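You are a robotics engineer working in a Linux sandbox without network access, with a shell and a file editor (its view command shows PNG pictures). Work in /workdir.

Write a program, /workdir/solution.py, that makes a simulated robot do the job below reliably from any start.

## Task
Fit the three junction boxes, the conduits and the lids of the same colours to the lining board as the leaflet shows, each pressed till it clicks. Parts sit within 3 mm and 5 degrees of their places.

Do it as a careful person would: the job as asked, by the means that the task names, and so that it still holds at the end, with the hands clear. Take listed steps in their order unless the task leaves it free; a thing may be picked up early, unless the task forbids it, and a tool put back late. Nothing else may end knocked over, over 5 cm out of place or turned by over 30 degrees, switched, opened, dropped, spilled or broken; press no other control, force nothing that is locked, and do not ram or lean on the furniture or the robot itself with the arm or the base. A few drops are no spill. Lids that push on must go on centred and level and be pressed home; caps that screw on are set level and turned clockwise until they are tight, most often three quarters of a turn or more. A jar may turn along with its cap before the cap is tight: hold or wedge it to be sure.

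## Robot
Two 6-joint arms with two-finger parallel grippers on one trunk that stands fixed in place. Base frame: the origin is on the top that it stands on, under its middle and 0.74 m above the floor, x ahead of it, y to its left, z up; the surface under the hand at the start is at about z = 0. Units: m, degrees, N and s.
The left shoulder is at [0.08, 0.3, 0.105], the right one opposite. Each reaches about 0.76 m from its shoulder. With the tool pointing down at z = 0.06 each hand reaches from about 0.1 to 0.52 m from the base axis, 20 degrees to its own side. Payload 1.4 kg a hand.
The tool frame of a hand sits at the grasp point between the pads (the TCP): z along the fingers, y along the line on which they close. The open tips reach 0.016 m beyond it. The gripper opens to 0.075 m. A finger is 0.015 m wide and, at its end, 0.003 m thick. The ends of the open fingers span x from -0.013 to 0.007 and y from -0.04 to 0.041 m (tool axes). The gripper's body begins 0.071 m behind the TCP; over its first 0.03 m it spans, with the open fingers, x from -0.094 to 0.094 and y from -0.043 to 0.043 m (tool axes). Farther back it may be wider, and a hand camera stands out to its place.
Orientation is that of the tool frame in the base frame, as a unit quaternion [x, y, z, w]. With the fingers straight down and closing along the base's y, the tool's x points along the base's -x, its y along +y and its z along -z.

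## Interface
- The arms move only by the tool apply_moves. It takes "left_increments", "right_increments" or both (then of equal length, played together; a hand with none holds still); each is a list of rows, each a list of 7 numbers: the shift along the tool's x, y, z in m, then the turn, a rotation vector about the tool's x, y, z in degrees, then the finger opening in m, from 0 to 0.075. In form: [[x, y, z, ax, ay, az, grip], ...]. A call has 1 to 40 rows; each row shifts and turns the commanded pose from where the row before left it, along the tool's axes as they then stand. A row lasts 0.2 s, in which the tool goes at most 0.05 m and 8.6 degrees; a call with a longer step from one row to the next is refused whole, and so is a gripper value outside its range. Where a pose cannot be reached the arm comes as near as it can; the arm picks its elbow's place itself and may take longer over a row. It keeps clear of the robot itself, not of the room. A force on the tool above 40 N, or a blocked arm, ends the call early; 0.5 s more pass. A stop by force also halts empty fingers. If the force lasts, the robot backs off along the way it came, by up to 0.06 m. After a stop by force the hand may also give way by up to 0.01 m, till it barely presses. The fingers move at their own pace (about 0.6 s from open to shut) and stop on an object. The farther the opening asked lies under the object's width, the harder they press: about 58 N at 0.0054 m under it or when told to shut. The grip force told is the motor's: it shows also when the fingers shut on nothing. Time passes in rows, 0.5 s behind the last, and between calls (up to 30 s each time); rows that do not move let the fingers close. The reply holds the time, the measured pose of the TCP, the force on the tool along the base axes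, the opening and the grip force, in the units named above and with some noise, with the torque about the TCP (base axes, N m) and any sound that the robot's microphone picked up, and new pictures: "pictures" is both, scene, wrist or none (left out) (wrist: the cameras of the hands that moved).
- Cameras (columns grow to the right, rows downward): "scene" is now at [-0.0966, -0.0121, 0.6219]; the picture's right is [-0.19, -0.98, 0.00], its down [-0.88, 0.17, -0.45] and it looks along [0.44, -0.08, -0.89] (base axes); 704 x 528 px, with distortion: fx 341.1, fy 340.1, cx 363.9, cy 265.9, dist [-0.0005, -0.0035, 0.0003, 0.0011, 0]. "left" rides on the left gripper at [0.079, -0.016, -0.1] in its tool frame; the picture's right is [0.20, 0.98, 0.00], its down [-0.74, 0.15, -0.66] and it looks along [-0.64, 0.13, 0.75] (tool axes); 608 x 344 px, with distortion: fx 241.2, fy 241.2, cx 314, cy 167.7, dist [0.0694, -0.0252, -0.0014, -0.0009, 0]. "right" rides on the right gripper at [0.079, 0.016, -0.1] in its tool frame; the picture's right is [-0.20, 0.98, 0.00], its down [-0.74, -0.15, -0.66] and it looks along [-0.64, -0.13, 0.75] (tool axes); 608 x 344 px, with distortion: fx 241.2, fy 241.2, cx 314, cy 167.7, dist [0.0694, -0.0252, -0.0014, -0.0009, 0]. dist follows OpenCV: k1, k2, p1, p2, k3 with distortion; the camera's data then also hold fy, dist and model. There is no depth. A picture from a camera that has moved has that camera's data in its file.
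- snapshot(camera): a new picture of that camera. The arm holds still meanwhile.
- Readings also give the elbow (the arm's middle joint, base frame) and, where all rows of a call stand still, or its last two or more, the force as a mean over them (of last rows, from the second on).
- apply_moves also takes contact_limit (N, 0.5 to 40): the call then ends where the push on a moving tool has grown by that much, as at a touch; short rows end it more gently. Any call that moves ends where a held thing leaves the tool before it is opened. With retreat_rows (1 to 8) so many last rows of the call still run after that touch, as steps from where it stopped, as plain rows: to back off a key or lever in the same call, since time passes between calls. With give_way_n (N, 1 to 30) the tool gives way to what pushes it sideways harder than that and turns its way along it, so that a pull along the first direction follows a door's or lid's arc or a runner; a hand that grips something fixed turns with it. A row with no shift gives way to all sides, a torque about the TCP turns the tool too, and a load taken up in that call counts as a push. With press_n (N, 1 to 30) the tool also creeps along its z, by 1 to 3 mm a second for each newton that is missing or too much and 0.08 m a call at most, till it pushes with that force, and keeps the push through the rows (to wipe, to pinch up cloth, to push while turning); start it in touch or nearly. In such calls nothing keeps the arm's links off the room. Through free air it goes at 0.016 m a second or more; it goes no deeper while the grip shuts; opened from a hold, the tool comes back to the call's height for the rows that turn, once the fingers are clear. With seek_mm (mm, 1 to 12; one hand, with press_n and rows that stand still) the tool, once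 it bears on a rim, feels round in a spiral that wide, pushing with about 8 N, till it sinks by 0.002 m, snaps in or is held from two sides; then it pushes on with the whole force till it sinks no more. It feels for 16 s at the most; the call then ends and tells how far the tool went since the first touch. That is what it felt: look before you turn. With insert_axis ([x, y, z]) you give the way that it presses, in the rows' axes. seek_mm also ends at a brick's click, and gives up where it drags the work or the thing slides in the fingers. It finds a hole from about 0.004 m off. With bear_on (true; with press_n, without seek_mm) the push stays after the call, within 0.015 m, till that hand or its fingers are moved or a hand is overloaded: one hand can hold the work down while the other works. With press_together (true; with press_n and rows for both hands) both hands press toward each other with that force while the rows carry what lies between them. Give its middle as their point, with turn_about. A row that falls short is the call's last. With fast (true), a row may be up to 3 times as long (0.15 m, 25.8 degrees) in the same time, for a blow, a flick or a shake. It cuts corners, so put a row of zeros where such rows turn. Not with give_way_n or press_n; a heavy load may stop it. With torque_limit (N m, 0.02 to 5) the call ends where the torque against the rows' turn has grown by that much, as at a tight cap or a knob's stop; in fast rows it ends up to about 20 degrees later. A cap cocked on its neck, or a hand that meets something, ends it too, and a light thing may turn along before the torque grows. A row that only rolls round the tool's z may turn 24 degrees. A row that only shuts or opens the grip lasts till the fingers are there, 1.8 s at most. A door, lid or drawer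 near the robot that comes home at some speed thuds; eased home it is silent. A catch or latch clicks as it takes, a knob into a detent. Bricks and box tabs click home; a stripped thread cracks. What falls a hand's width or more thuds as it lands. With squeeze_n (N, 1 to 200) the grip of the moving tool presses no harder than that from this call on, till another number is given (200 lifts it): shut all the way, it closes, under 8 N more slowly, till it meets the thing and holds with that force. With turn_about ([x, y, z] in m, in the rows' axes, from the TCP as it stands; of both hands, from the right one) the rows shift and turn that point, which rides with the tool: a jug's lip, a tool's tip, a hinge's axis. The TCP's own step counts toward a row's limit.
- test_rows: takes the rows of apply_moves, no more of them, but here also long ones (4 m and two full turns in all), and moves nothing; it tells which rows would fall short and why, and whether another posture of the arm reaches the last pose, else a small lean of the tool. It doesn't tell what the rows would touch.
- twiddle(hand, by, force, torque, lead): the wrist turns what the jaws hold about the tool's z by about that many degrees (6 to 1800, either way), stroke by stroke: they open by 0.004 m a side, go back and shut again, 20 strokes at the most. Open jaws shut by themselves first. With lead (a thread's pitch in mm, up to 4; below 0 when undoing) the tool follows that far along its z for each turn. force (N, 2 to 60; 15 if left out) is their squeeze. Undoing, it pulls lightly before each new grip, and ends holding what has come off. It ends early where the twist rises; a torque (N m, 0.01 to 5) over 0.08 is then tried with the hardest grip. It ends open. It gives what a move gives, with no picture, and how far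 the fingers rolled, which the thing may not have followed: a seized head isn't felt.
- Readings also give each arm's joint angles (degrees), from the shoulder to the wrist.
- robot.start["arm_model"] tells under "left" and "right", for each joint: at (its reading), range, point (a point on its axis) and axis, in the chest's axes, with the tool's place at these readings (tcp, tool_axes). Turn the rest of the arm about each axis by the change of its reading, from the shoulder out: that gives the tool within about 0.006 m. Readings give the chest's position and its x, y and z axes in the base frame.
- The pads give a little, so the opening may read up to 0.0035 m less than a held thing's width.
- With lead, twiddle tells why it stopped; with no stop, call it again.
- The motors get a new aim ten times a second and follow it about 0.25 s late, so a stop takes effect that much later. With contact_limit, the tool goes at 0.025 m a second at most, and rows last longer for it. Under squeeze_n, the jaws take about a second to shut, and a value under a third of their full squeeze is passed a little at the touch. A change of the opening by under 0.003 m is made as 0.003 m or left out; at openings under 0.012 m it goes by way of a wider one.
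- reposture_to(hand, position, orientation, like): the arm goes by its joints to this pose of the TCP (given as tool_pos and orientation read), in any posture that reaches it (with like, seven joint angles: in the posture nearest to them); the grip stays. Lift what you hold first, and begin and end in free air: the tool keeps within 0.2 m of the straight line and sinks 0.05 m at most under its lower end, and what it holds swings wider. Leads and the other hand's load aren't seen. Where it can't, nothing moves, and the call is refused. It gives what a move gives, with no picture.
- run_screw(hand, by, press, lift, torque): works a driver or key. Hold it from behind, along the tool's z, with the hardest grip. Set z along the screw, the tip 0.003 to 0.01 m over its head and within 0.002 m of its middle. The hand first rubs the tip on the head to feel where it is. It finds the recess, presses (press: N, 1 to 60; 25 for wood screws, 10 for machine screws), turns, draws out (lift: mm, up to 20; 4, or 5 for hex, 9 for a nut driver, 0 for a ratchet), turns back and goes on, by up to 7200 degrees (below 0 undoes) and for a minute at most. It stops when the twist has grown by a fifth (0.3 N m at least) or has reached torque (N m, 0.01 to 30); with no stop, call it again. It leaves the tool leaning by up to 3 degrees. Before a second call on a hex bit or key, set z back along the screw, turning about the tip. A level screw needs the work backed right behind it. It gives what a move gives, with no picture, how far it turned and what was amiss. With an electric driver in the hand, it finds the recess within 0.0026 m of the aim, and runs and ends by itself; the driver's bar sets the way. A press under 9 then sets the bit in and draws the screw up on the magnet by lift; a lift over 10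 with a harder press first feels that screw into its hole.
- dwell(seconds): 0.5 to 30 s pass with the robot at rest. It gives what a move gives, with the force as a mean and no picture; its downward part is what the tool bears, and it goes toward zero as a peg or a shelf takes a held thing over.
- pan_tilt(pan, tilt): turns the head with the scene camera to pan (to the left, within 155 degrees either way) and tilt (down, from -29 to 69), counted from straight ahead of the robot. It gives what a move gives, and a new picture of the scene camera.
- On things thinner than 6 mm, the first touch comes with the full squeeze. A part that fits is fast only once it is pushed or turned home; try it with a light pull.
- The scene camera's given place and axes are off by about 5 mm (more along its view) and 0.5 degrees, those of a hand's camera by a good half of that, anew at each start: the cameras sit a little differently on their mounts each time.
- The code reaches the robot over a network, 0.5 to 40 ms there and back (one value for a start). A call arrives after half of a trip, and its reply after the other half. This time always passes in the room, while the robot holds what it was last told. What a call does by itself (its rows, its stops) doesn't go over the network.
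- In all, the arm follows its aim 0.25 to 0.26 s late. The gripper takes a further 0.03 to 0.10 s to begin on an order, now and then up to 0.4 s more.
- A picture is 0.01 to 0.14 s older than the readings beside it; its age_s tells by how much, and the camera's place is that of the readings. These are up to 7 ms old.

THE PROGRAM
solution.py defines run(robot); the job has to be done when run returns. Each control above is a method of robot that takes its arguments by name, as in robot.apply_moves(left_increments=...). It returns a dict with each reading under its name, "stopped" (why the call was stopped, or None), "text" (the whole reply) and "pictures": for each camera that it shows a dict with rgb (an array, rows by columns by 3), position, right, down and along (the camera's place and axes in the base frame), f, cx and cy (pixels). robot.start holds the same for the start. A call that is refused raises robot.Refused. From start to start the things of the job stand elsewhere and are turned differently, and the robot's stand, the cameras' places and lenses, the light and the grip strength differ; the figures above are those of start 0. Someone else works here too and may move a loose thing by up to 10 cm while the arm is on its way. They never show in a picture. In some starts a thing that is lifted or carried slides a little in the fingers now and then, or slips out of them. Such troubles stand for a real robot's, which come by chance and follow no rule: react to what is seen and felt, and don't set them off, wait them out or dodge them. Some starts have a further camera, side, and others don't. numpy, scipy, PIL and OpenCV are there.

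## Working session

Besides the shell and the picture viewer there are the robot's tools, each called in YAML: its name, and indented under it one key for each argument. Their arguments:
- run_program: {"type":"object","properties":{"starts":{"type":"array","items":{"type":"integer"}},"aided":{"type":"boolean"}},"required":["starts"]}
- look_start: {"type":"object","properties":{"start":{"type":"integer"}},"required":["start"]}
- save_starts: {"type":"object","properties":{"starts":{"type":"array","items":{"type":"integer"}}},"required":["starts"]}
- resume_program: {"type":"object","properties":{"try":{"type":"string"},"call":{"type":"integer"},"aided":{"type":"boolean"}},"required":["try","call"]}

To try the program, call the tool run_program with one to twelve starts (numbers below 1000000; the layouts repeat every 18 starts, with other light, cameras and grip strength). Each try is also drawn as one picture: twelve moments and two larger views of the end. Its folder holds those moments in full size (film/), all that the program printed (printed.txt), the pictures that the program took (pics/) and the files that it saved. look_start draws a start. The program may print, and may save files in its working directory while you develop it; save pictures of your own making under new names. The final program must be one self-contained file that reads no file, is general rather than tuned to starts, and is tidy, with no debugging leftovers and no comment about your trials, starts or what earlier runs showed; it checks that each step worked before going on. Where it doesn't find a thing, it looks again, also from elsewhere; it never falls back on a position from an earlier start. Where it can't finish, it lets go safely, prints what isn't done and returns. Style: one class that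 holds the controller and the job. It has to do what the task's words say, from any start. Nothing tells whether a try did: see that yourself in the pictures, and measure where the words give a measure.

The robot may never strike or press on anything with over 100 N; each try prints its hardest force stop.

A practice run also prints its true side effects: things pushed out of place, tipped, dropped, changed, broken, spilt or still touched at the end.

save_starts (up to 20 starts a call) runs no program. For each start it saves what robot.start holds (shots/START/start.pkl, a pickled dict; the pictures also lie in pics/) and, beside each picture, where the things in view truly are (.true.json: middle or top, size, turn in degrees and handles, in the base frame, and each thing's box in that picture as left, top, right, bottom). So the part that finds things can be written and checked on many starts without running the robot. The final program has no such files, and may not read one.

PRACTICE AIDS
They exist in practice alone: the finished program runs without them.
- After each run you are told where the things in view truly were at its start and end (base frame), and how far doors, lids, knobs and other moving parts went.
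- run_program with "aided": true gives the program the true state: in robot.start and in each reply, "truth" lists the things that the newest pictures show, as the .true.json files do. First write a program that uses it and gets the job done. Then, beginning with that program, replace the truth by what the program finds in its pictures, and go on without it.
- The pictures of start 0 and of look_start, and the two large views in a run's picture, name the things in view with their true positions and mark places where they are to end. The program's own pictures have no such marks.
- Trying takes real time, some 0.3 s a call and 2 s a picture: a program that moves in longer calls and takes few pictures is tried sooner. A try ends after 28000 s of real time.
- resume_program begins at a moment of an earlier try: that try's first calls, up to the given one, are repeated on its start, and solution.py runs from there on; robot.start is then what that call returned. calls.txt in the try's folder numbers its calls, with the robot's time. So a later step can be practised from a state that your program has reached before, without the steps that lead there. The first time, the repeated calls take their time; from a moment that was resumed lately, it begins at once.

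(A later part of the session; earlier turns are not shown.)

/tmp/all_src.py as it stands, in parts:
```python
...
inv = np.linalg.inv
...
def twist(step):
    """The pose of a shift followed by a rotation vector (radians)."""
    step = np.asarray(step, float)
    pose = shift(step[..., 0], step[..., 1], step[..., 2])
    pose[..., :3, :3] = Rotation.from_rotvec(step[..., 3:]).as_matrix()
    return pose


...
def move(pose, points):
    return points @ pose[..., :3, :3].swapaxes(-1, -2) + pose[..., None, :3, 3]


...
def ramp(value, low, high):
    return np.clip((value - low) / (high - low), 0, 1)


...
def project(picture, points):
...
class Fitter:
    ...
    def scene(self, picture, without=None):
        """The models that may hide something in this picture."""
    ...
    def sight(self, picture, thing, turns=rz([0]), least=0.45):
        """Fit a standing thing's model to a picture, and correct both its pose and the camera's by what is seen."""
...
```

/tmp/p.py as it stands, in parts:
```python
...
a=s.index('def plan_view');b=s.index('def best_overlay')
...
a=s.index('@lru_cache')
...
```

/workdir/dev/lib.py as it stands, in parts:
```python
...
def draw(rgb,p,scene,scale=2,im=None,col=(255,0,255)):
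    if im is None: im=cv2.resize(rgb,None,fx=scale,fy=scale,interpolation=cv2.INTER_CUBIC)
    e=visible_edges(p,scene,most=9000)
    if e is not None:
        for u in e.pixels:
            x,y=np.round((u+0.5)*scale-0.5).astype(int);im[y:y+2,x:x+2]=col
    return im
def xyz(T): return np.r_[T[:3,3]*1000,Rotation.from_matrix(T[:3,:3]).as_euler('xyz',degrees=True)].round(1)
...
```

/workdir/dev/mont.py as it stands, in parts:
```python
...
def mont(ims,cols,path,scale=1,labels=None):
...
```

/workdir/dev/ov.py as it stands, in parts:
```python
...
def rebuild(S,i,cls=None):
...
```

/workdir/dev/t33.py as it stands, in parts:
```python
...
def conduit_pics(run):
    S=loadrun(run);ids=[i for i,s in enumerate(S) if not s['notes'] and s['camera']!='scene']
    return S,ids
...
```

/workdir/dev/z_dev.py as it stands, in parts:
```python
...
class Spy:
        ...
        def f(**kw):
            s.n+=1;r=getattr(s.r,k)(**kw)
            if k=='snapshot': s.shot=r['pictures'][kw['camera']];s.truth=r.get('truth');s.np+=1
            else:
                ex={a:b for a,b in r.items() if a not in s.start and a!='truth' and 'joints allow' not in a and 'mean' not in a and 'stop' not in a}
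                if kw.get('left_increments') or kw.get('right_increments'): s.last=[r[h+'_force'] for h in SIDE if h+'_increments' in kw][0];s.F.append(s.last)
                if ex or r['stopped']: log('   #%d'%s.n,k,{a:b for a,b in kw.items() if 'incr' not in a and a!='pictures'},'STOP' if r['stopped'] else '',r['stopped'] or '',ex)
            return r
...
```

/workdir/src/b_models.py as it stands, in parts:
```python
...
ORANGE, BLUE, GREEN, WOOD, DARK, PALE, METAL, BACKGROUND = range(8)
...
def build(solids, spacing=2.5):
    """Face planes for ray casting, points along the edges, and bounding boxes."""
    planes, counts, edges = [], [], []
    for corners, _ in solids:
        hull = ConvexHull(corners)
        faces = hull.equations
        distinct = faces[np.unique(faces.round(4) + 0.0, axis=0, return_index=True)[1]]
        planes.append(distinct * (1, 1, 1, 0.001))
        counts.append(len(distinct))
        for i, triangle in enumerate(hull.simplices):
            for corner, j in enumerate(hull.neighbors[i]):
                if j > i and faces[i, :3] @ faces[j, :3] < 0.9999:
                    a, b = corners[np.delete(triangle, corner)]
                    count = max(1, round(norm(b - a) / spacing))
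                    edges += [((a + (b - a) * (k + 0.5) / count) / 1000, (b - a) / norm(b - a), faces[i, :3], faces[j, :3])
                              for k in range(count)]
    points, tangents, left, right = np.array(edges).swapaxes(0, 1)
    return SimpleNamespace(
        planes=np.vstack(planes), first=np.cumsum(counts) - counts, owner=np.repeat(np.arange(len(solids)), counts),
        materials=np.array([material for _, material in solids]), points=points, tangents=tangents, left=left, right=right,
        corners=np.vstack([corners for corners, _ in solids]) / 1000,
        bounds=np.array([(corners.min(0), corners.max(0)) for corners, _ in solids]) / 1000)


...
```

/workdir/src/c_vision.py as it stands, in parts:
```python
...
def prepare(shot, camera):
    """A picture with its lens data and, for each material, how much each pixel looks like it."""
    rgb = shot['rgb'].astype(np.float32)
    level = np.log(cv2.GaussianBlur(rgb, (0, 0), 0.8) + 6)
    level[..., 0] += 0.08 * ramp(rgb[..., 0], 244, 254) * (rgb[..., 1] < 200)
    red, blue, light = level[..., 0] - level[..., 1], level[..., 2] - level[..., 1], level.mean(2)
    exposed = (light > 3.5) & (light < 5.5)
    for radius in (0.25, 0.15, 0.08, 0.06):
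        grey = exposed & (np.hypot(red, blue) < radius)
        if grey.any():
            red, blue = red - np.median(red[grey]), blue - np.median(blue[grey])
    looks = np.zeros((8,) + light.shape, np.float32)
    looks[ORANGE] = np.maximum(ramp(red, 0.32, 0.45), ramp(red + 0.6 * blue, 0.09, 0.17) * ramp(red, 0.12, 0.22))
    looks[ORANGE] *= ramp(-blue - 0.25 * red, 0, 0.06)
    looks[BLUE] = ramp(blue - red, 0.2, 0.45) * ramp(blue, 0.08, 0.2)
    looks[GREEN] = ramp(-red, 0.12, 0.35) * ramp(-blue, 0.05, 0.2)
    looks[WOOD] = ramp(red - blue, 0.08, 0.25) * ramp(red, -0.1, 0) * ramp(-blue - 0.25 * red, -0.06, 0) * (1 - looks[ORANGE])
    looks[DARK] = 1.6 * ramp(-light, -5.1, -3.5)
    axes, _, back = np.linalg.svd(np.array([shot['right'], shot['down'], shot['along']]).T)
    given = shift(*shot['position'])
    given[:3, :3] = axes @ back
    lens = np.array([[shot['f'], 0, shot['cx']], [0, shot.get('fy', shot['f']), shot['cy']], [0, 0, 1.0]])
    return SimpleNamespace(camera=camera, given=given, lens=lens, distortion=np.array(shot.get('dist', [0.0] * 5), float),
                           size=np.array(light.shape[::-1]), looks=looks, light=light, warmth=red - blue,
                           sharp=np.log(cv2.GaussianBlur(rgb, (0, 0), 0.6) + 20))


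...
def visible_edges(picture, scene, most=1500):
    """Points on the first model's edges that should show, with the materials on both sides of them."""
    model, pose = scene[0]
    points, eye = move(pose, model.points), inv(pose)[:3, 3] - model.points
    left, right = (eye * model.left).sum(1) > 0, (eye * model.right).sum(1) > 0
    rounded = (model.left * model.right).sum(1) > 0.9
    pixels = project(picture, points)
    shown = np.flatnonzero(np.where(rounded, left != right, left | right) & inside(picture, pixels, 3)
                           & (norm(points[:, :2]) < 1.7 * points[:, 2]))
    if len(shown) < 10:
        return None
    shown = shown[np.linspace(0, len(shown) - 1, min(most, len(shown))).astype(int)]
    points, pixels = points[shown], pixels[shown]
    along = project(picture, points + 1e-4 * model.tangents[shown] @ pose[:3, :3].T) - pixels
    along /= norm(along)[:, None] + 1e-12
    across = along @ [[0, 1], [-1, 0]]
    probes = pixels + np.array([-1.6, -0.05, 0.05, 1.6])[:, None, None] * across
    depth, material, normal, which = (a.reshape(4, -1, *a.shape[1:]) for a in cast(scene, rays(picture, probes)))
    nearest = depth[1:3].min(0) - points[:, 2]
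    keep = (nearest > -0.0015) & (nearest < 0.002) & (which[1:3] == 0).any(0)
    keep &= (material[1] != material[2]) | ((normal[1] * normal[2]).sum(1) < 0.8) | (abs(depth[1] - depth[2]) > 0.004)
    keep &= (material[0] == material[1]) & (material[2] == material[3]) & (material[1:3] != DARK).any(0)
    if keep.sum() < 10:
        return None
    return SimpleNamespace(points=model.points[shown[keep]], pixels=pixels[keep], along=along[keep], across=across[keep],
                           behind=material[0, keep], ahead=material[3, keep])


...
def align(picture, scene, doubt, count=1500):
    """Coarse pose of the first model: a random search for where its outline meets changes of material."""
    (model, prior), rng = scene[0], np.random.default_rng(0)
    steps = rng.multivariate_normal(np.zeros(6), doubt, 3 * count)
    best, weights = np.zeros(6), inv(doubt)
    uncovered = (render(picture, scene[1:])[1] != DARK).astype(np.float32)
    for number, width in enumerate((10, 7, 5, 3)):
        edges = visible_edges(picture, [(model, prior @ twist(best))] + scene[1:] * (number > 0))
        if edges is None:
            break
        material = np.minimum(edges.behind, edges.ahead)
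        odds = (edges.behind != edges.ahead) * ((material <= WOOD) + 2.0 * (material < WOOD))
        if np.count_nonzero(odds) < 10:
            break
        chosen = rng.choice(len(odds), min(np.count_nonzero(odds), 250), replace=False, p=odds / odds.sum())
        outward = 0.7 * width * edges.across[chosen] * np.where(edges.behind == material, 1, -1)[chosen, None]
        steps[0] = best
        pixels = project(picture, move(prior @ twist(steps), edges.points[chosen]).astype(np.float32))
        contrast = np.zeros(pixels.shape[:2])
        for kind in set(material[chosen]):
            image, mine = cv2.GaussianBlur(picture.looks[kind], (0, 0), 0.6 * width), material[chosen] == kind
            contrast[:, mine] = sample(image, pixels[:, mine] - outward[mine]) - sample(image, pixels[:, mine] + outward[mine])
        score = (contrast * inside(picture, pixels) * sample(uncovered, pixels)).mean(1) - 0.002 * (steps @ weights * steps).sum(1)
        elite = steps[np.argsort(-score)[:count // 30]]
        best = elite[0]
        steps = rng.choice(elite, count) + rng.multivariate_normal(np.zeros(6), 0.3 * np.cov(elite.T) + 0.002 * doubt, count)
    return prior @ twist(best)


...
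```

```bash
cd /workdir && cat dev/lib.py dev/ov.py dev/t33.py dev/t13.py dev/t20.py; ls shots | head -50; du -sh runs shots; df -h /workdir | tail -1
```

```text
import glob,pickle,sys,time,os
_src=''.join(open(f).read() for f in sorted(glob.glob('/workdir/src/[a-y]_*.py')))
open('/tmp/all_src.py','w').write(_src)
exec(compile(_src,'/tmp/all_src.py','exec'))
from mont import mont
np.set_printoptions(precision=4,suppress=True,linewidth=170)
def survey(s): return pickle.load(open(glob.glob(f'/workdir/runs/01[01]_start{s}/shots.pkl')[0],'rb'))
def draw(rgb,p,scene,scale=2,im=None,col=(255,0,255)):
    if im is None: im=cv2.resize(rgb,None,fx=scale,fy=scale,interpolation=cv2.INTER_CUBIC)
    e=visible_edges(p,scene,most=9000)
    if e is not None:
        for u in e.pixels:
            x,y=np.round((u+0.5)*scale-0.5).astype(int);im[y:y+2,x:x+2]=col
    return im
def xyz(T): return np.r_[T[:3,3]*1000,Rotation.from_matrix(T[:3,:3]).as_euler('xyz',degrees=True)].round(1)
import json
def truth(s):
    out={}
    for f in glob.glob(f'/workdir/shots/{s%18}/pics/*.true.json'):
        for t in json.load(open(f))['things']: out[(t['name'],tuple(t['centre']))]=t
    if s>=18 and s<36:
        for sh in survey(s):
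            T=sh['truth'];T=T['things'] if isinstance(T,dict) else T
            for t in T or []:
                if not any(k[0]==t['name'] and np.allclose(k[1],t['centre'],atol=0.005) for k in out): out[(t['name'],tuple(t['centre']))]=t
    return list(out.values())
from lib import *
import types
def loadrun(run): return pickle.load(open(glob.glob(f'/workdir/runs/{run}')[0]+'/shots.pkl','rb'))
_F=None
def rebuild(S,i,cls=None):
    global _F
    s=S[i];st=s['state']
    if _F is None: _F=Fitter(SimpleNamespace(start=pickle.load(open('/workdir/shots/0/start.pkl','rb'))))
    import copy;st=copy.deepcopy(st);F=_F
    for t in [F.board,F.rack,F.leaflet]+F.parts: vars(t).update(st['things'][t.name])
    vars(F).update(st['me']);F.reply=st['reply']
    rgb=cv2.imdecode(s['jpg'],1);p=prepare(dict(s['shot'],rgb=rgb),s['camera']);p.pose=F.camera_pose(p.camera,p.given,F.error[p.camera]);p.rgb=rgb
    return F,p
def named(F,n): return next(t for t in [F.board,F.rack,F.leaflet]+F.parts if t.name==n)
def overlay(S,i,scale=2):
    F,p=rebuild(S,i);im=cv2.resize(p.rgb,None,fx=scale,fy=scale,interpolation=cv2.INTER_CUBIC)
    for name,T,ok in S[i]['notes']:
        if T is None: continue
        if name=='fingers': sc=[(finger_model(round(1000*F.reply[p.camera+'_finger_gap'])),T)]
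        else: t=named(F,name);sc=[(t.model,T)]+F.scene(p,t)
        draw(p.rgb,p,sc,scale,im,(255,0,255) if ok else (255,255,0))
    return im
if __name__=='__main__':
    S=loadrun(sys.argv[1]);ids=eval(sys.argv[2]);sc=float(sys.argv[4]) if len(sys.argv)>4 else 1.5
    mont([overlay(S,i,sc) for i in ids],int(sys.argv[3]),'/workdir/view/a.png',1,list(ids))
from ov import *
def conduit_pics(run):
    S=loadrun(run);ids=[i for i,s in enumerate(S) if not s['notes'] and s['camera']!='scene']
    return S,ids
if __name__=='__main__':
  ims=[];lab=[]
  for run in sys.argv[1:]:
    S,ids=conduit_pics(run)
        F,p=rebuild(S,i);t=F.parts[3+k//3];ims.append(draw(p.rgb,p,[(t.model,inv(p.pose)@t.pose)]+F.scene(p,t),1));lab.append(i)
  mont(ims,3,'/workdir/view/a.png',1,lab)
from lib import *
class Fake:
    def __init__(s,n):
        s.start=pickle.load(open(f'../shots/{n%18}/start.pkl','rb'));s.S=survey(n)
    def pan_tilt(s,pan,tilt): s.pan=pan
    def dwell(s,seconds): return s.start
    def snapshot(s,camera): return {'pictures':{'scene':s.S[0 if s.pan==0 else 1 if s.pan<0 else 2]}}
Fitter.park=lambda s:None
Fitter.joints=lambda s,h:np.r_[137*SIDE[h],PARKED]
def check(F,n):
    out=[]
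    T=truth(n)
    for t in F.parts+[F.leaflet]:
        nm={'box':'junction box','lid':'box lid'}.get(getattr(t,'kind',''),t.name)
        if t.pose is None: out.append(t.name+' MISSING');continue
        c=[x for x in T if x['name']==nm]
        if not c: continue
        x=min(c,key=lambda x:norm(np.array(x['centre'][:2])-t.pose[:2,3]));d=(t.pose[:3,3]-x['centre'])*1000;yaw=xyz(t.pose)[5]-x['yaw']
        if 'conduit' in nm: yaw=(yaw+(0 if nm[0]=='s' else 90))%180-90;out.append('%s %.0f,%.0f,%.0f/%.0f(%.2f)'%(nm[0],*d,yaw,t.score))
        elif nm=='junction box': out.append('%.0f,%.0f/%.0f'%(*d[:2],(yaw+180)%360-180))
        else: out.append('%.0f,%.0f/%.0f'%(*d[:2],(yaw+45)%90-45))
    return ' | '.join(out)
if __name__=='__main__':
  for n in eval(sys.argv[1]):
    F=Fitter(Fake(n));t0=time.time();F.survey()
    print(n,'%.0fs'%(time.time()-t0),check(F,n),'L%.2f R%.2f'%(F.leaflet.score,F.rack.score),None if F.rack.pose is None else xyz(inv(F.board.pose)@F.rack.pose)[[0,1,5]],flush=True)
    pickle.dump({t.name:(t.pose,t.doubt) for t in F.standing()},open(f'/tmp/world{n}.pkl','wb'))
from t13 import *
def world(n):
    F=Fitter(Fake(n));W=pickle.load(open(f'/tmp/world{n}.pkl','rb'))
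    for t in [F.board,F.rack,F.leaflet]+F.parts:
        if t.name in W: t.pose,t.doubt=W[t.name]
    return F
def desc(F,part,c):
    o=''
    for T in (part.pose@c.turn,c.target):
        q=F.joints_for(c.hand,T@c.grasp);r=F.room(c.hand,F.joints_for(c.hand,np.array([F.backed_off(T@c.grasp,l) for l in(0,.006,.02,part.hover)])),part.width+0.005,F.standing(part))
        o+=' l%.0f s%.0f r%.0f'%(180-q[1:4].sum(),q[4],r[1:].min()*1000)
    return '%s%s %.1f%s%s'%(c.hand[0],'' if c.final else '*',c.cost,o,' x%.0f'%(c.grasp[0,3]*1000) if part.kind=='conduit' else '')
if __name__=='__main__':
  for n in eval(sys.argv[1]):
    F=world(n);out=[];t0=time.time()
    for part in F.parts:
        if part.pose is None: continue
        for k in range(4):
            try: c=F.plan(part)
            except Setback as e: out.append(part.name+' FAIL');break
            if not c.final or c.cost>4 or k: out.append(part.name+' '+desc(F,part,c))
            part.pose=c.target
            if c.final: break
        part.pose=F.seat(part)
    print(n%18,'y%.2f'%F.board.pose[1,3],'%.0fs'%(time.time()-t0),' | '.join(out),flush=True)
0
1
10
11
12
13
14
15
16
17
2
3
4
5
6
7
8
9
566M	runs
61M	shots
/dev/vda        252G  2.1G   80G   3% /
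```

View /workdir/start0/pics/000_scene.png

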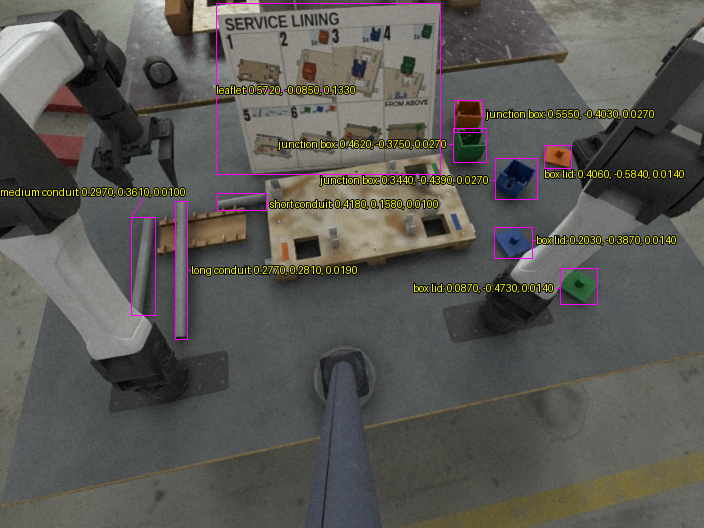

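```bash
cd /workdir/dev && OMP_NUM_THREADS=1 python3 t33.py 014_start21 014_start31 && cat ../runs/014_start21/log.txt | cut -c1-200 | head -70
```

```text
  pic2 #13 sight board True fit 0.82 526 moved [ 2.7  0.2  0.  -0.   0.  -0.4] cam [ 0.   0.6  0.7 -0.1 -0.1  0.1]
  pic0 #13 sight board True fit 0.80 506 moved [-0.  0.  0. -0. -0. -0.] cam [ 1.7 -0.   2.  -0.  -0.2  0.1]
  pic1 #13 sight board True fit 0.81 494 moved [ 0. -0.  0. -0. -0.  0.] cam [ 3.2  0.5  0.1 -0.1 -0.4 -0.1]
  pic2 #13 sight board True fit 0.83 519 moved [ 0.  0.  0. -0. -0.  0.] cam [ 3.2 -0.2 -0.6 -0.  -0.3 -0.2]
  pic0 #13 sight rack True fit 0.64 762 moved [-3.1  3.9  0.   0.  -0.  -0. ] cam [ 1.6  0.2 -1.8 -0.1 -0.2 -0.2]
  pic1 #13 sight orange box True fit 0.68 0.62 0.58 0.63 382 moved [ 1.4 -4.3  0.   0.  -0.   2.4] cam [-0.  -0.8  0.2 -0.1  0.   0. ]
  pic1 #13 sight blue box True fit 0.73 0.77 0.66 0.63 398 moved [-0.  -0.8 -0.  -0.   0.  92.7] cam [-0.  0. -0.  0.  0. -0.]
  pic1 #13 sight green box True fit 0.61 0.72 0.67 0.55 279 moved [-0.7  0.5 -0.  -0.   0.  89. ] cam [-0. -0. -0.  0.  0. -0.]
  pic1 #13 sight orange lid True fit 0.94 125 moved [ 0.7 -1.3  0.  -0.   0.   3.3] cam [-0.  -0.2  0.  -0.   0.   0. ]
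  pic1 #13 sight blue lid True fit 0.82 125 moved [-0.4  0.5 -0.  -0.  -0.  -2.9] cam [-0.   0.1 -0.   0.   0.  -0. ]
  pic1 #13 sight green lid True fit 0.86 135 moved [-0.1 -0.7  0.   0.  -0.   0.9] cam [-0. -0. -0. -0.  0.  0.]
 plan orange box right final cost 2.3 q [-1. 30. 90. 40. 25. 49.] -> [ 72.  39.  67.  63. -30. -70.] 0.1s
  pic3 fingers fit 0.76 131 [-0.9 -1.9  3.6  0.1  0.1 -0. ]
  pic3 #16 sight board True fit 0.79 508 moved [ 0. -0.  0. -0.  0.  0.] cam [19.9 -4.5 -3.8 -3.6 -1.8  2.1]
  pic4 #18 sight board True fit 0.70 415 moved [ 0.  0. -0.  0.  0.  0.] cam [ 2.3  1.2 -2.4  0.2 -0.2 -0.1]
  pic5 #20 sight board True fit 0.75 442 moved [-0.  0.  0. -0.  0.  0.] cam [-2.8 -1.7  3.6 -0.4  0.   0.2]
  pic6 #22 sight orange box True fit 0.99 0.62 0.81 0.81 213 moved [ 3.   2.9 -0.   0.  -0.   0.1] cam [-1.2  0.6 -2.4  0.2 -0.2 -0.6]
 plan orange box right final cost 2.3 q [-1. 33. 85. 45. 26. 52.] -> [ 70.  39.  68.  64. -29. -65.] 0.1s
  pic7 #24 sight orange box True fit 0.92 0.72 0.82 0.67 323 moved [ 1.6  1.  -0.   0.  -0.   0. ] cam [-0.2  0.3 -0.4  0.1 -0.  -0.1]
  settle 2 err [-0.  -0.1 -1.1] 0.31
  #27 glide True err [0.4 1.3 2.4] 0.44 F [-2.4, -0.7, 0.5]
  #28 fingers 0 0.055 54.5
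  #29 glide True err [-0.8  0.  -3.1] 0.54 F [-0.4, 0.7, -2.7]
  pic8 load True fit 0.74 258 moved [-1.2 -0.  -1.2  0.1  1.2  0.8]
  pic8 #31 sight board True fit 0.67 354 moved [ 0. -0.  0.  0.  0. -0.] cam [-0.4 -5.6 -1.7  0.3  0.2 -0.1]
  settle 2 err [ 0.4 -0.5 -0.2] 0.19
  pic9 load True fit 0.78 255 moved [-0.3 -0.   0.1 -0.   0.1  0.1]
  pic9 #34 sight board True fit 0.64 322 moved [-0.  0.  0.  0. -0.  0.] cam [-0.5  0.1  1.2  0.1 -0.1 -0.1]
  settle 1 err [ 0.1 -0.2  0.6] 0.21
  pic10 load True fit 0.79 256 moved [-0.1  0.   0.   0.1  0.1  0. ]
  pic10 #36 sight board True fit 0.60 326 moved [-0.  0.  0.  0. -0.  0.] cam [ 0.  -0.2  0.3  0.  -0.   0. ]
  #37 glide True err [-1.   0.7  1.8] 0.18 F [1.4, 5.3, 5.2]
  #49 press () {} False [ 1.6 -0.2  3.5  0.4 -1.5  0.1] F [[0.3, 3.3, 7.2], [-1.1, 3.1, 12.0], [-0.4, 3.0, 15.5], [-2.4, 1.9, 20.0], [-3.4, 0.1, 22.0], [-4.4, -1.4, 23.7], [-4.5, -0.7, 25.0], [-5.6, -
  #50 glide True err [0.2 0.1 1.6] 0.16 F [-1.0, -7.0, -2.3]
  pic11 load True fit 0.71 226 moved [-0.7 -0.   0.4 -0.4  2.7 -0.2]
  pic11 #51 sight board True fit 0.63 338 moved [ 0. -0.  0.  0.  0. -0.] cam [ 0.2 -0.5 -0.7 -0.   0.1  0. ]
  settle 2 err [-0.5  0.4 -0.9] 0.15
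  pic12 load True fit 0.77 230 moved [-0.8 -0.2  0.3 -0.   0.5 -0.1]
  pic12 #54 sight board True fit 0.62 325 moved [-0.  0.  0.  0. -0.  0.] cam [-0.6 -0.3  0.7  0.  -0.  -0.1]
  settle 1 err [-0.6 -0.7 -0.5] 0.29
  pic13 load True fit 0.75 245 moved [-0.1  0.   0.   0.   0.1  0. ]
  pic13 #56 sight board True fit 0.61 322 moved [-0.  0. -0.  0. -0.  0.] cam [ 0.1  0.   0.4 -0.  -0.  -0. ]
  settle 2 err [ 0.2  0.4 -0.6] 0.14
  pic14 load True fit 0.75 245 moved [ 0.8  0.3 -0.2  0.2 -0.4  0.3]
  pic14 #59 sight board True fit 0.62 325 moved [ 0.  0.  0.  0.  0. -0.] cam [-0.1 -0.3  0.1 -0.  -0.   0. ]
  settle 2 err [-0.3 -0.5  0.8] 0.06
  #62 glide True err [0.2 0.  1.5] 0.25 F [0.1, 5.1, 3.5]
  #74 press () {} False [ 1.6 -0.5  3.7  0.  -1.   0.6] F [[0.1, 3.9, 9.1], [-1.1, 3.3, 13.2], [-2.3, 2.5, 15.7], [-3.0, 1.6, 20.9], [-4.3, 0.6, 22.4], [-4.3, -3.6, 22.3], [-5.9, -2.0, 25.4], [-6.1, -
  #75 glide True err [-0.2 -0.1  1.4] 0.12 F [-1.7, -6.3, -3.6]
  pic15 load True fit 0.75 216 moved [-0.5 -0.   0.4 -0.1  2.4  0.1]
  pic15 #76 sight board True fit 0.66 347 moved [ 0. -0.  0.  0.  0. -0.] cam [ 0.3 -0.4 -0.3 -0.   0.1  0. ]
  settle 1 err [ 0.  -0.1 -0.7] 0.22
  pic16 load True fit 0.73 230 moved [-0.9 -0.   0.3 -0.1  0.6  0.2]
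  pic16 #78 sight board True fit 0.63 321 moved [-0.  0.  0.  0. -0. -0.] cam [-0.8 -0.2  0.4  0.  -0.  -0.1]
  settle 3 err [1.7 0.3 0. ] 0.42
  pic17 load True fit 0.72 230 moved [ 0.5  0.2 -0.2  0.1 -0.3  0. ]
  pic17 #82 sight board True fit 0.65 325 moved [ 0. -0.  0. -0.  0. -0.] cam [ 0.1 -0.2 -0.2  0.   0.   0. ]
  settle 3 err [-0.6 -1.4 -0.5] 0.23
  pic18 load True fit 0.72 231 moved [-0.2 -0.   0.2  0.1  0.3  0.1]
  pic18 #86 sight board True fit 0.66 331 moved [ 0. -0. -0.  0.  0. -0.] cam [ 0.1 -0.1 -0.2 -0.   0.  -0. ]
  settle 2 err [ 0.2 -0.7 -0.9] 0.23
  #89 glide True err [-0.3  0.5  2.3] 0.35 F [0.2, 0.4, 1.6]
  #101 press () {} False [ 1.   0.5  1.8  0.4 -0.8  0.4] F [[-0.2, 4.4, 9.3], [-2.0, 4.6, 11.4], [-2.4, 2.9, 16.4], [-3.7, 0.3, 19.2], [-5.0, 0.5, 21.2], [-5.9, -0.3, 24.0], [-6.7, -2.2, 25.6], [-8.0,
  #102 glide True err [-0.1  0.7  2.3] 0.22 F [-0.3, -1.7, -2.0]
  #103 fingers 0.074 0.074 0.1
  #104 glide True err [ 0.5 -0.2  5. ] 0.74 F [-0.6, -5.7, -3.4]
  pic19 #105 sight board True fit 0.68 347 moved [ 0. -0.  0.  0.  0. -0.] cam [ 0.4 -0.8 -0.9  0.   0.1  0.1]
  pic19 #105 sight orange box False fit 0.38 226 moved [ 0.  0.  0. -0.  0.  0.] cam [ 0.  0.  0.  0.  0. -0.]
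 CHECK orange box None [ 1.   1.2 28.1  0.5 -0.9  0.3] t 187.3 real 280
 plan blue box right stage [ 100. -100.   12.    0.    0.  135.] cost 1.8 q [-12.  16. 107.  54.   5.  37.] -> [ 72.  -9. 134.  51.  -3. -24.] 1.6s
```

View /workdir/view/a.png

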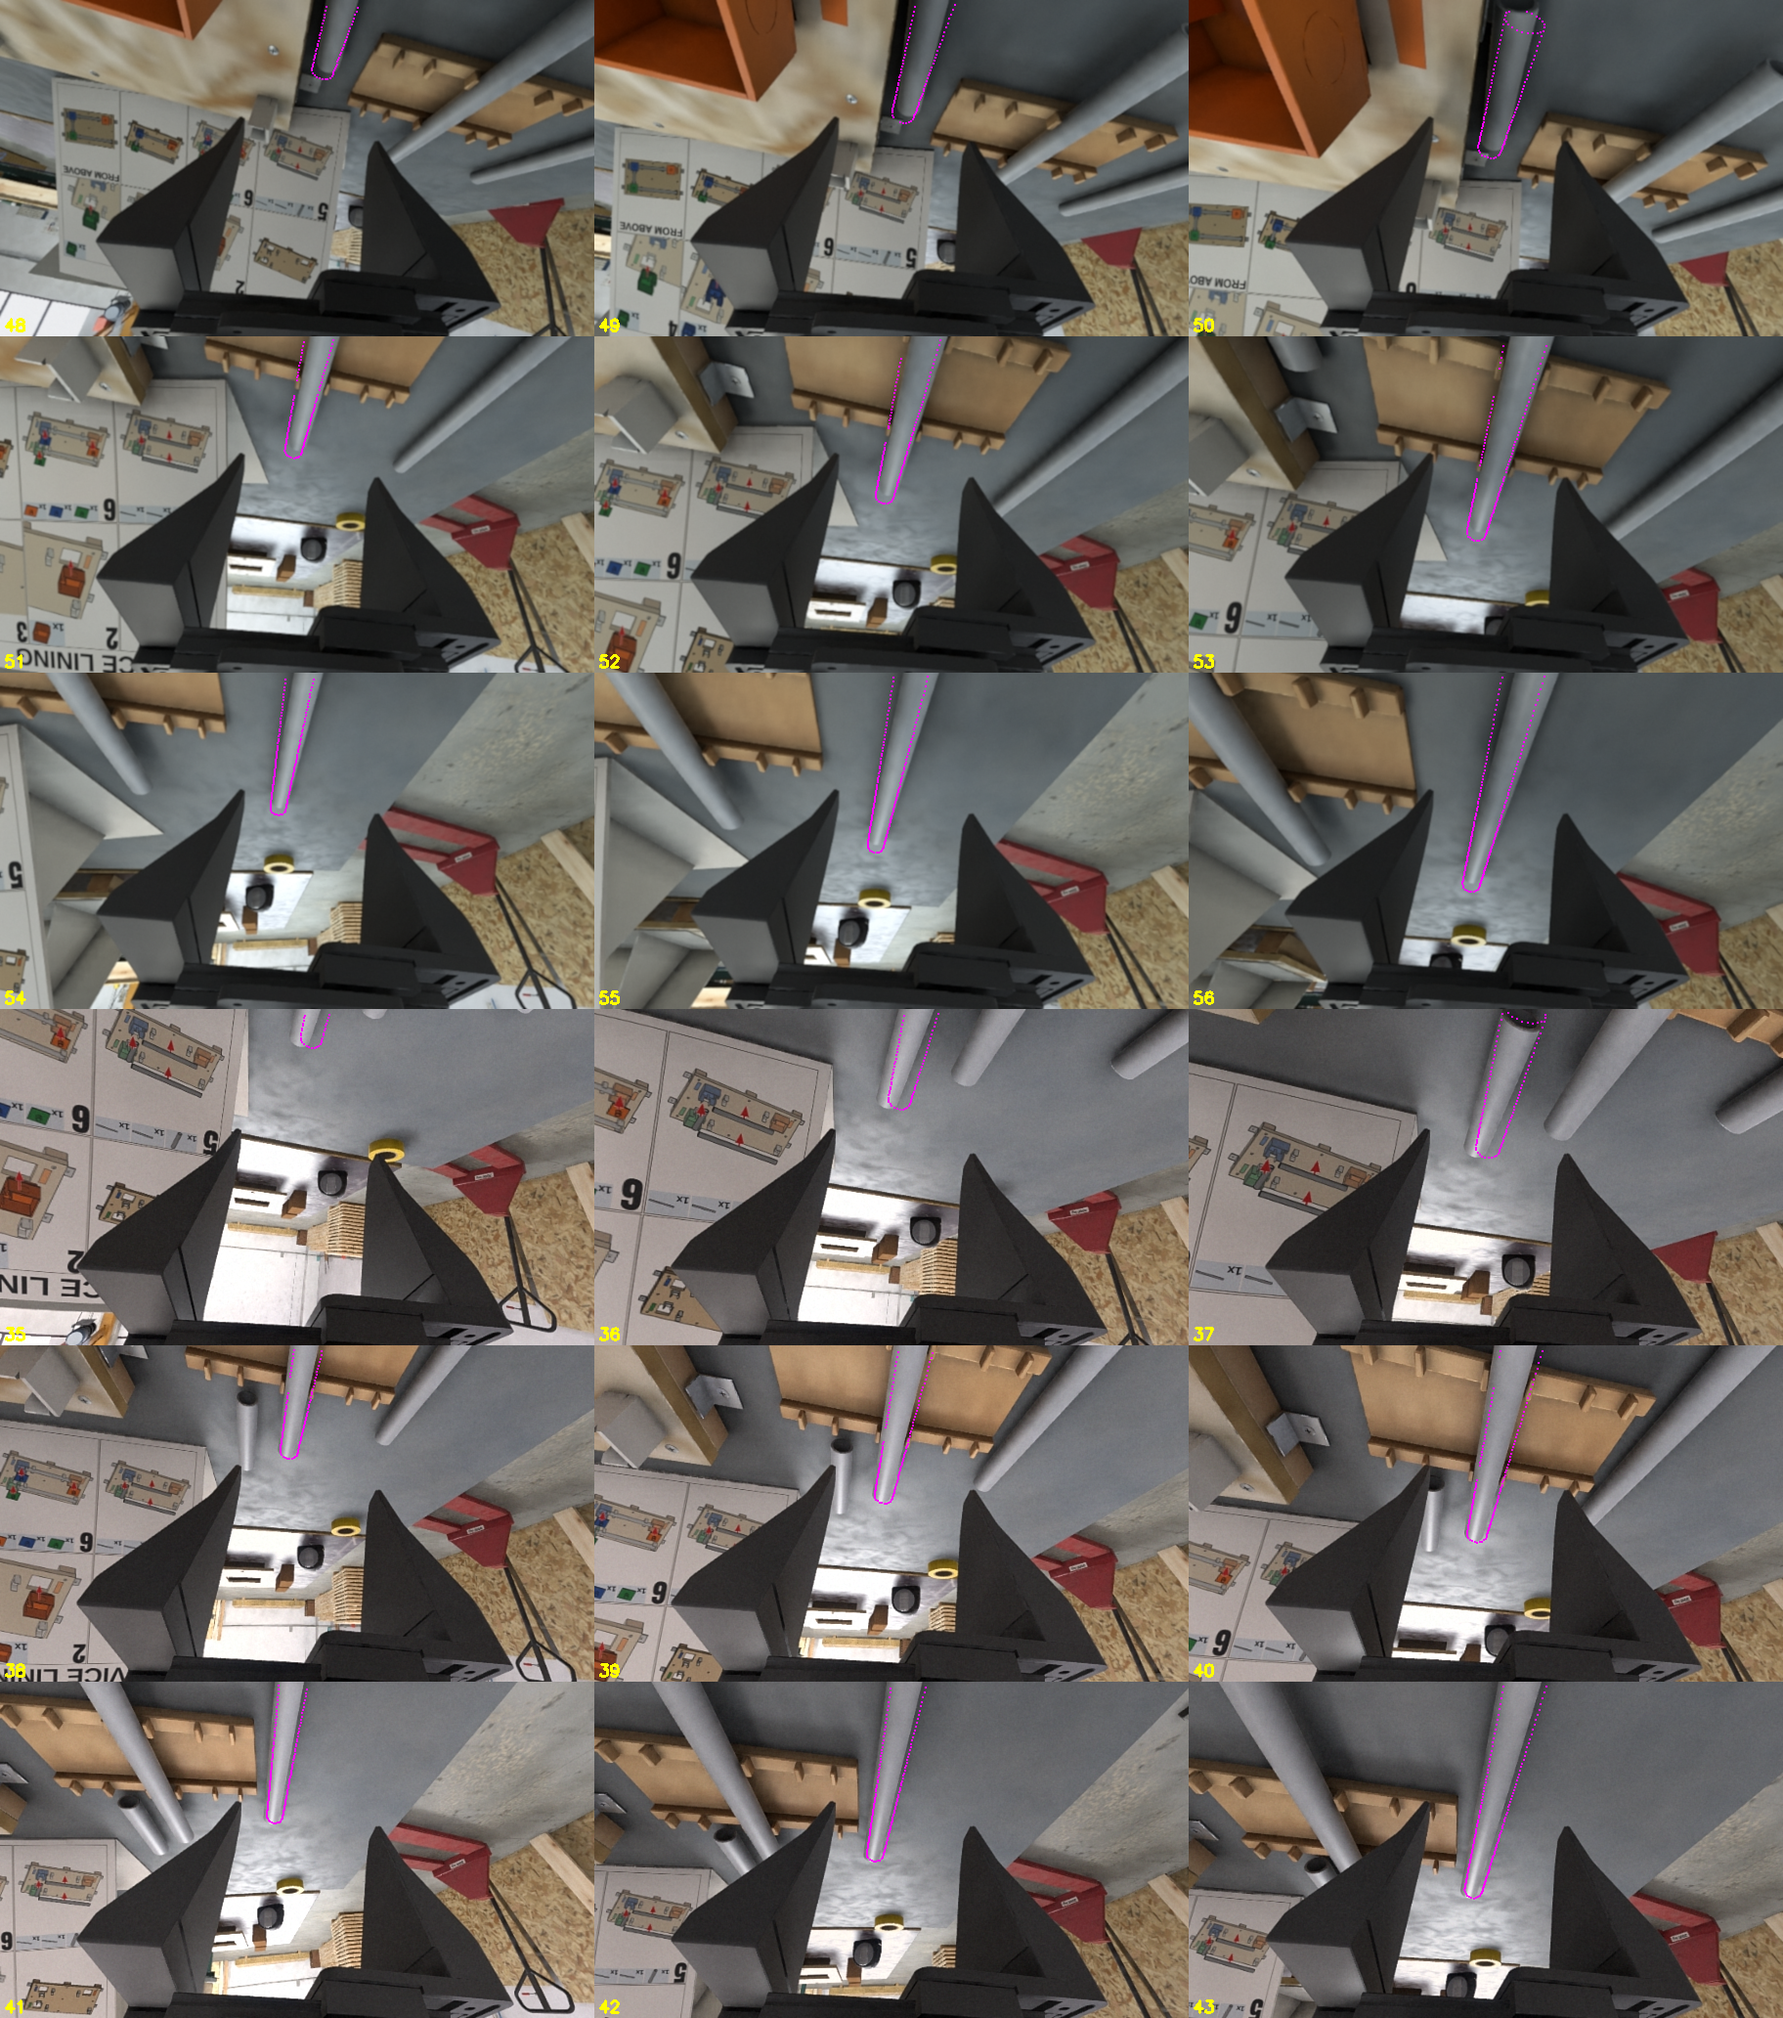

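```bash
cd /workdir/dev && cat > t34.py <<'E'
from t33 import *
ims=[]
for run,i,x,y in (('014_start31',37,340,20),('014_start31',39,250,105),('014_start21',50,335,20),('014_start34',None,0,0),('014_start19',None,0,0)):
    S,ids=conduit_pics(run)
    if i is None:
        i=ids[2];F,p=rebuild(S,i);t=F.parts[3];e=project(p,move(inv(p.pose)@t.pose,np.array([[-.052,0,0],[.052,0,0]])));x,y=e[e[:,1].argmin()].astype(int)
    F,p=rebuild(S,i);y=max(y,40)
    ims.append(cv2.resize(p.rgb[y-40:y+40,x-40:x+40],None,fx=4,fy=4,interpolation=cv2.INTER_CUBIC))
mont(ims,5,'/workdir/view/a.png',1,range(5))
E
OMP_NUM_THREADS=1 python3 t34.py
```

```text
(no output)
```

View /workdir/view/a.png

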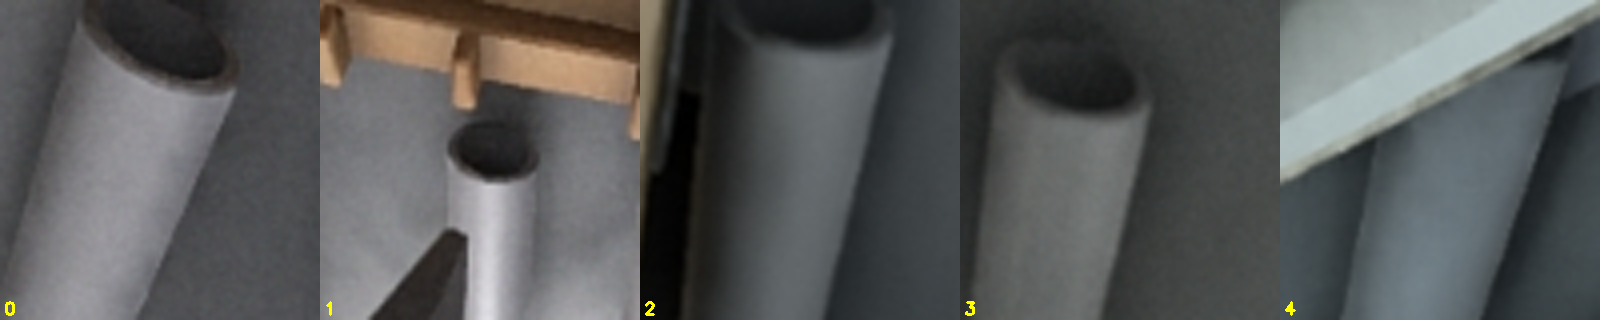

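```bash
cd /workdir && python3 - <<'E'
import re
p='src/c_vision.py';s=open(p).read()
s=s.replace("""    looks[DARK] = 1.6 * ramp(-light, -5.1, -3.5)
""","""    looks[DARK] = 1.6 * ramp(-light, -5.1, -3.5)
    looks[PALE] = ramp(light - cv2.GaussianBlur(light, (0, 0), 15), -0.4, 0.4) * np.maximum(1 - looks[:DARK].sum(0), 0)
""")
s=s.replace("light=light, warmth=red - blue,","light=light,")
s=s.replace("""        odds = (edges.behind != edges.ahead) * ((material <= WOOD) + 2.0 * (material < WOOD))
""","""        odds = (edges.behind != edges.ahead) * np.array([3, 3, 3, 1, 0, 1, 0, 0])[material] * edges.weight
""")
s=s.replace("""behind=material[0, keep], ahead=material[3, keep])""","""behind=material[0, keep], ahead=material[3, keep], weight=model.weight[shown[keep]])""")
open(p,'w').write(s)
p='src/b_models.py';s=open(p).read()
s=s.replace("""        corners=np.vstack([corners for corners, _ in solids]) / 1000,
""","""        corners=np.vstack([corners for corners, _ in solids]) / 1000, weight=np.ones(len(points)),
""")
open(p,'w').write(s)
E
cd dev && cat > t35.py <<'E'
from t33 import *
import lib
LAST=[];_t=lib.track
def tr(*a,**k):
    r=_t(*a,**k);LAST.append(r);return r
lib.track=tr
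ims=[];lab=[];rng=np.random.default_rng(1)
for run in sys.argv[1:]:
    S,ids=conduit_pics(run)
    for k,i in enumerate(ids):
        if k%3==0: continue
        out=[]
        for trial in range(4):
            F,p=rebuild(S,i);t=F.parts[3+k//3];P=t.pose
            if trial: t.pose=P@twist(rng.multivariate_normal(np.zeros(6),t.doubt*0.5))
            c=p.pose;LAST.clear();ok=F.sight(p,t,least=0.2);f=LAST[-1]
            out.append('%.2f %s'%(f.fit,xyz(inv(P)@c@f.pose)[[0,1,2,4,5]]))
            if trial==0: ims.append(draw(p.rgb,p,[(t.model,f.pose)]+F.scene(p,t),1.5)[:330,250:650]);lab.append(i)
        print(run[-2:],i,t.name[0],'z%.0f'%(P[2,3]*1000),f.count,' | '.join(out))
mont(ims,6,'/workdir/view/a.png',1,lab)
E
OMP_NUM_THREADS=1 python3 t35.py 014_start21 014_start31 014_start34 014_start19
```

```text
21 49 s z10 79 0.44 [-4.3 -0.1 -0.9  0.   1.8] | 0.77 [-3.3 -1.  -0.4  0.3  4.1] | 0.34 [-1.2 -0.5 -0.7  0.2  0.4] | 0.35 [-5.6 -0.2 -0.7 -0.   0.4]
21 50 s z10 111 0.68 [-1.7 -1.2  0.4 -0.1  3.6] | 0.45 [-1.2 -0.8  0.7 -0.1  0.9] | 0.29 [-1.8 -1.9 -0.3 -0.7 -0.9] | 0.64 [-2.7 -1.2  0.8 -0.4  3.9]
21 52 m z22 136 0.81 [-0.1  3.2  1.1  0.5 -0.2] | 0.75 [ 0.5  3.4 -0.3 -2.7 -0.8] | 0.79 [-0.7  3.1  1.4 -1.3 -0.6] | 0.81 [1.4 3.1 1.6 2.  0. ]
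21 53 m z22 135 0.82 [-0.1  2.   0.7  0.5 -0.4] | 0.78 [ 4.5  2.   0.1 -0.6 -0.6] | 0.86 [-5.8  2.   0.8  0.9 -0.3] | 0.94 [-11.5   2.    1.1   1.9  -0.1]
21 55 l z10 163 0.79 [ 0.6 -4.4  0.  -0.1 -2. ] | 0.79 [ 2.2 -4.5 -0.1  0.2 -2.1] | 0.82 [ 5.1 -4.7 -0.5 -0.2 -2. ] | 0.77 [-2.8 -4.3  0.1  0.1 -2. ]
21 56 l z10 171 0.75 [ 0.1 -3.9  0.5 -0.1 -2. ] | 0.75 [-0.7 -3.8  0.7 -0.1 -2. ] | 0.74 [-6.2 -3.7  0.1 -0.2 -2. ] | 0.77 [ 7.6 -4.2  0.2  0.1 -2.1]
31 36 s z10 40 0.56 [-0.5 -5.6 -0.1  0.  -1.5] | 0.45 [-2.3 -6.8  0.2 -0.   3.5] | 0.55 [-2.4 -5.4 -0.3  0.  -1.8] | 0.55 [-12.6  -5.4   1.4  -0.5   2.9]
31 37 s z10 117 0.49 [10.1 -4.5  0.8  0.  -3.3] | 0.70 [ 9.5 -5.6  0.6  0.2 -5.2] | 0.69 [ 9.7 -5.6  0.5  0.1 -5.1] | 0.44 [ 8.6 -4.4  1.  -0.4 -3.3]
31 39 m z22 118 0.80 [-1.2 -2.8  1.1  0.3  0.3] | 0.80 [-2.8 -2.8  1.3 -0.2  0.3] | 0.80 [-5.1 -2.8  1.1 -1.2  0.2] | 0.77 [-11.9  -2.9   2.   -0.    0.2]
31 40 m z22 141 0.94 [-0.8 -2.9  1.3  0.4  0.2] | 0.94 [ 0.5 -3.   2.   1.1  0.3] | 0.94 [-1.4 -2.9  1.3  0.2  0.2] | 0.94 [-1.5 -3.   1.9  0.6  0.2]
31 42 l z10 159 0.87 [-2.   2.4  0.2  0.1 -0.3] | 0.87 [-3.1  2.4  0.3  0.  -0.3] | 0.83 [-8.6  2.4 -0.2  0.  -0.3] | 0.86 [-2.8  2.5  0.5 -0.9 -0.2]
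31 43 l z10 175 0.90 [-1.3  3.   0.  -0.  -0.4] | 0.88 [10.1  2.9 -0.2 -0.3 -0.4] | 0.91 [-3.7  2.9 -0.6 -0.1 -0.4] | 0.91 [-2.6  3.  -0.  -0.2 -0.4]
34 37 s z10 81 1.00 [ 6.3  4.2 -0.8 -0.1  2.4] | 1.00 [ 6.   4.2 -1.  -0.2  2.3] | 1.00 [ 5.4  4.1 -1.5 -0.2  2.3] | 1.00 [ 6.3  4.2 -0.7 -0.3  2.3]
34 38 s z10 117 0.72 [-3.7  4.5 -0.6  0.   2.4] | 0.70 [-5.2  4.4 -1.1  0.1  2.4] | 0.72 [-3.3  4.6 -0.3 -0.   2.4] | 0.73 [-3.8  4.5 -0.7  0.3  2.3]
34 40 m z10 123 0.84 [ 0.1  1.1  1.2 -0.   0.5] | 0.81 [ 3.9  1.1  0.8 -0.3  0.5] | 0.84 [-9.9  1.4 -1.  -0.   0.4] | 0.82 [ 0.3  1.   1.7 -0.5  0.4]
34 41 m z10 125 0.83 [0.1 0.6 1.6 0.  0.4] | 0.88 [-13.1   0.8   0.7   0.1   0.2] | 0.98 [-14.    0.3   1.6   0.1   0.5] | 0.90 [-11.8   0.8   0.4   0.3   0.3]
34 43 l z10 177 0.88 [-0.   2.5  0.6 -0.1 -0.9] | 0.86 [-5.2  2.6  0.6 -0.2 -0.9] | 0.85 [-4.4  2.7  1.1 -0.  -0.9] | 0.87 [-2.5  2.6  0.6 -0.2 -0.9]
34 44 l z10 183 0.88 [ 0.2  3.1  0.3 -0.1 -0.9] | 0.88 [ 1.7  3.1  0.2 -0.2 -0.8] | 0.88 [-2.   3.1 -0.  -0.4 -0.8] | 0.87 [ 0.2  3.1  0.1  0.3 -0.9]
19 32 s z10 45 0.98 [-7.2  4.  -0.9  0.2 -0.4] | 0.98 [-7.9  4.  -0.6 -0.3 -0.5] | 0.96 [-6.9  4.  -0.9  0.3 -0.2] | 0.98 [-8.1  4.  -0.1  0.5 -0.4]
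19 33 s z10 94 0.81 [-0.5  3.2  1.6  0.  -0.8] | 0.82 [ 0.9  3.2  1.4 -0.2 -1. ] | 0.81 [-0.4  3.1  1.9  0.4 -0.8] | 0.77 [ 3.3  3.1  1.9 -0.  -0.7]
19 35 m z22 124 0.93 [-3.8 -2.1 -0.5  1.1  0.3] | 0.93 [-3.4 -2.1  0.   1.7  0.3] | 0.78 [ 2.5 -2.2  1.6 -2.   0.1] | 0.90 [-7.7 -2.2  0.5  2.1  0.4]
19 36 m z22 145 0.89 [-3.9 -1.8 -0.4  1.1  0.2] | 0.89 [-2.7 -1.8 -0.5  1.3  0.3] | 0.83 [-0.9 -1.9  0.2 -0.   0.1] | 0.89 [-2.5 -1.8 -0.4  1.5  0.3]
19 38 l z22 144 0.90 [-3.6 -3.1 -0.3  1.4  0.4] | 0.90 [-5.4 -3.  -0.8  0.8  0.3] | 0.87 [-9.  -3.2  1.3  2.8  0.5] | 0.89 [-12.9  -3.   -1.2  -0.9   0.2]
19 39 l z22 174 0.97 [-2.7 -3.9 -0.2  1.5  0.3] | 0.96 [ 1.3 -3.9  0.1  2.3  0.4] | 0.96 [-3.5 -3.9 -0.   1.4  0.3] | 0.86 [ 1.5 -3.9  0.6  0.3  0.3]
```

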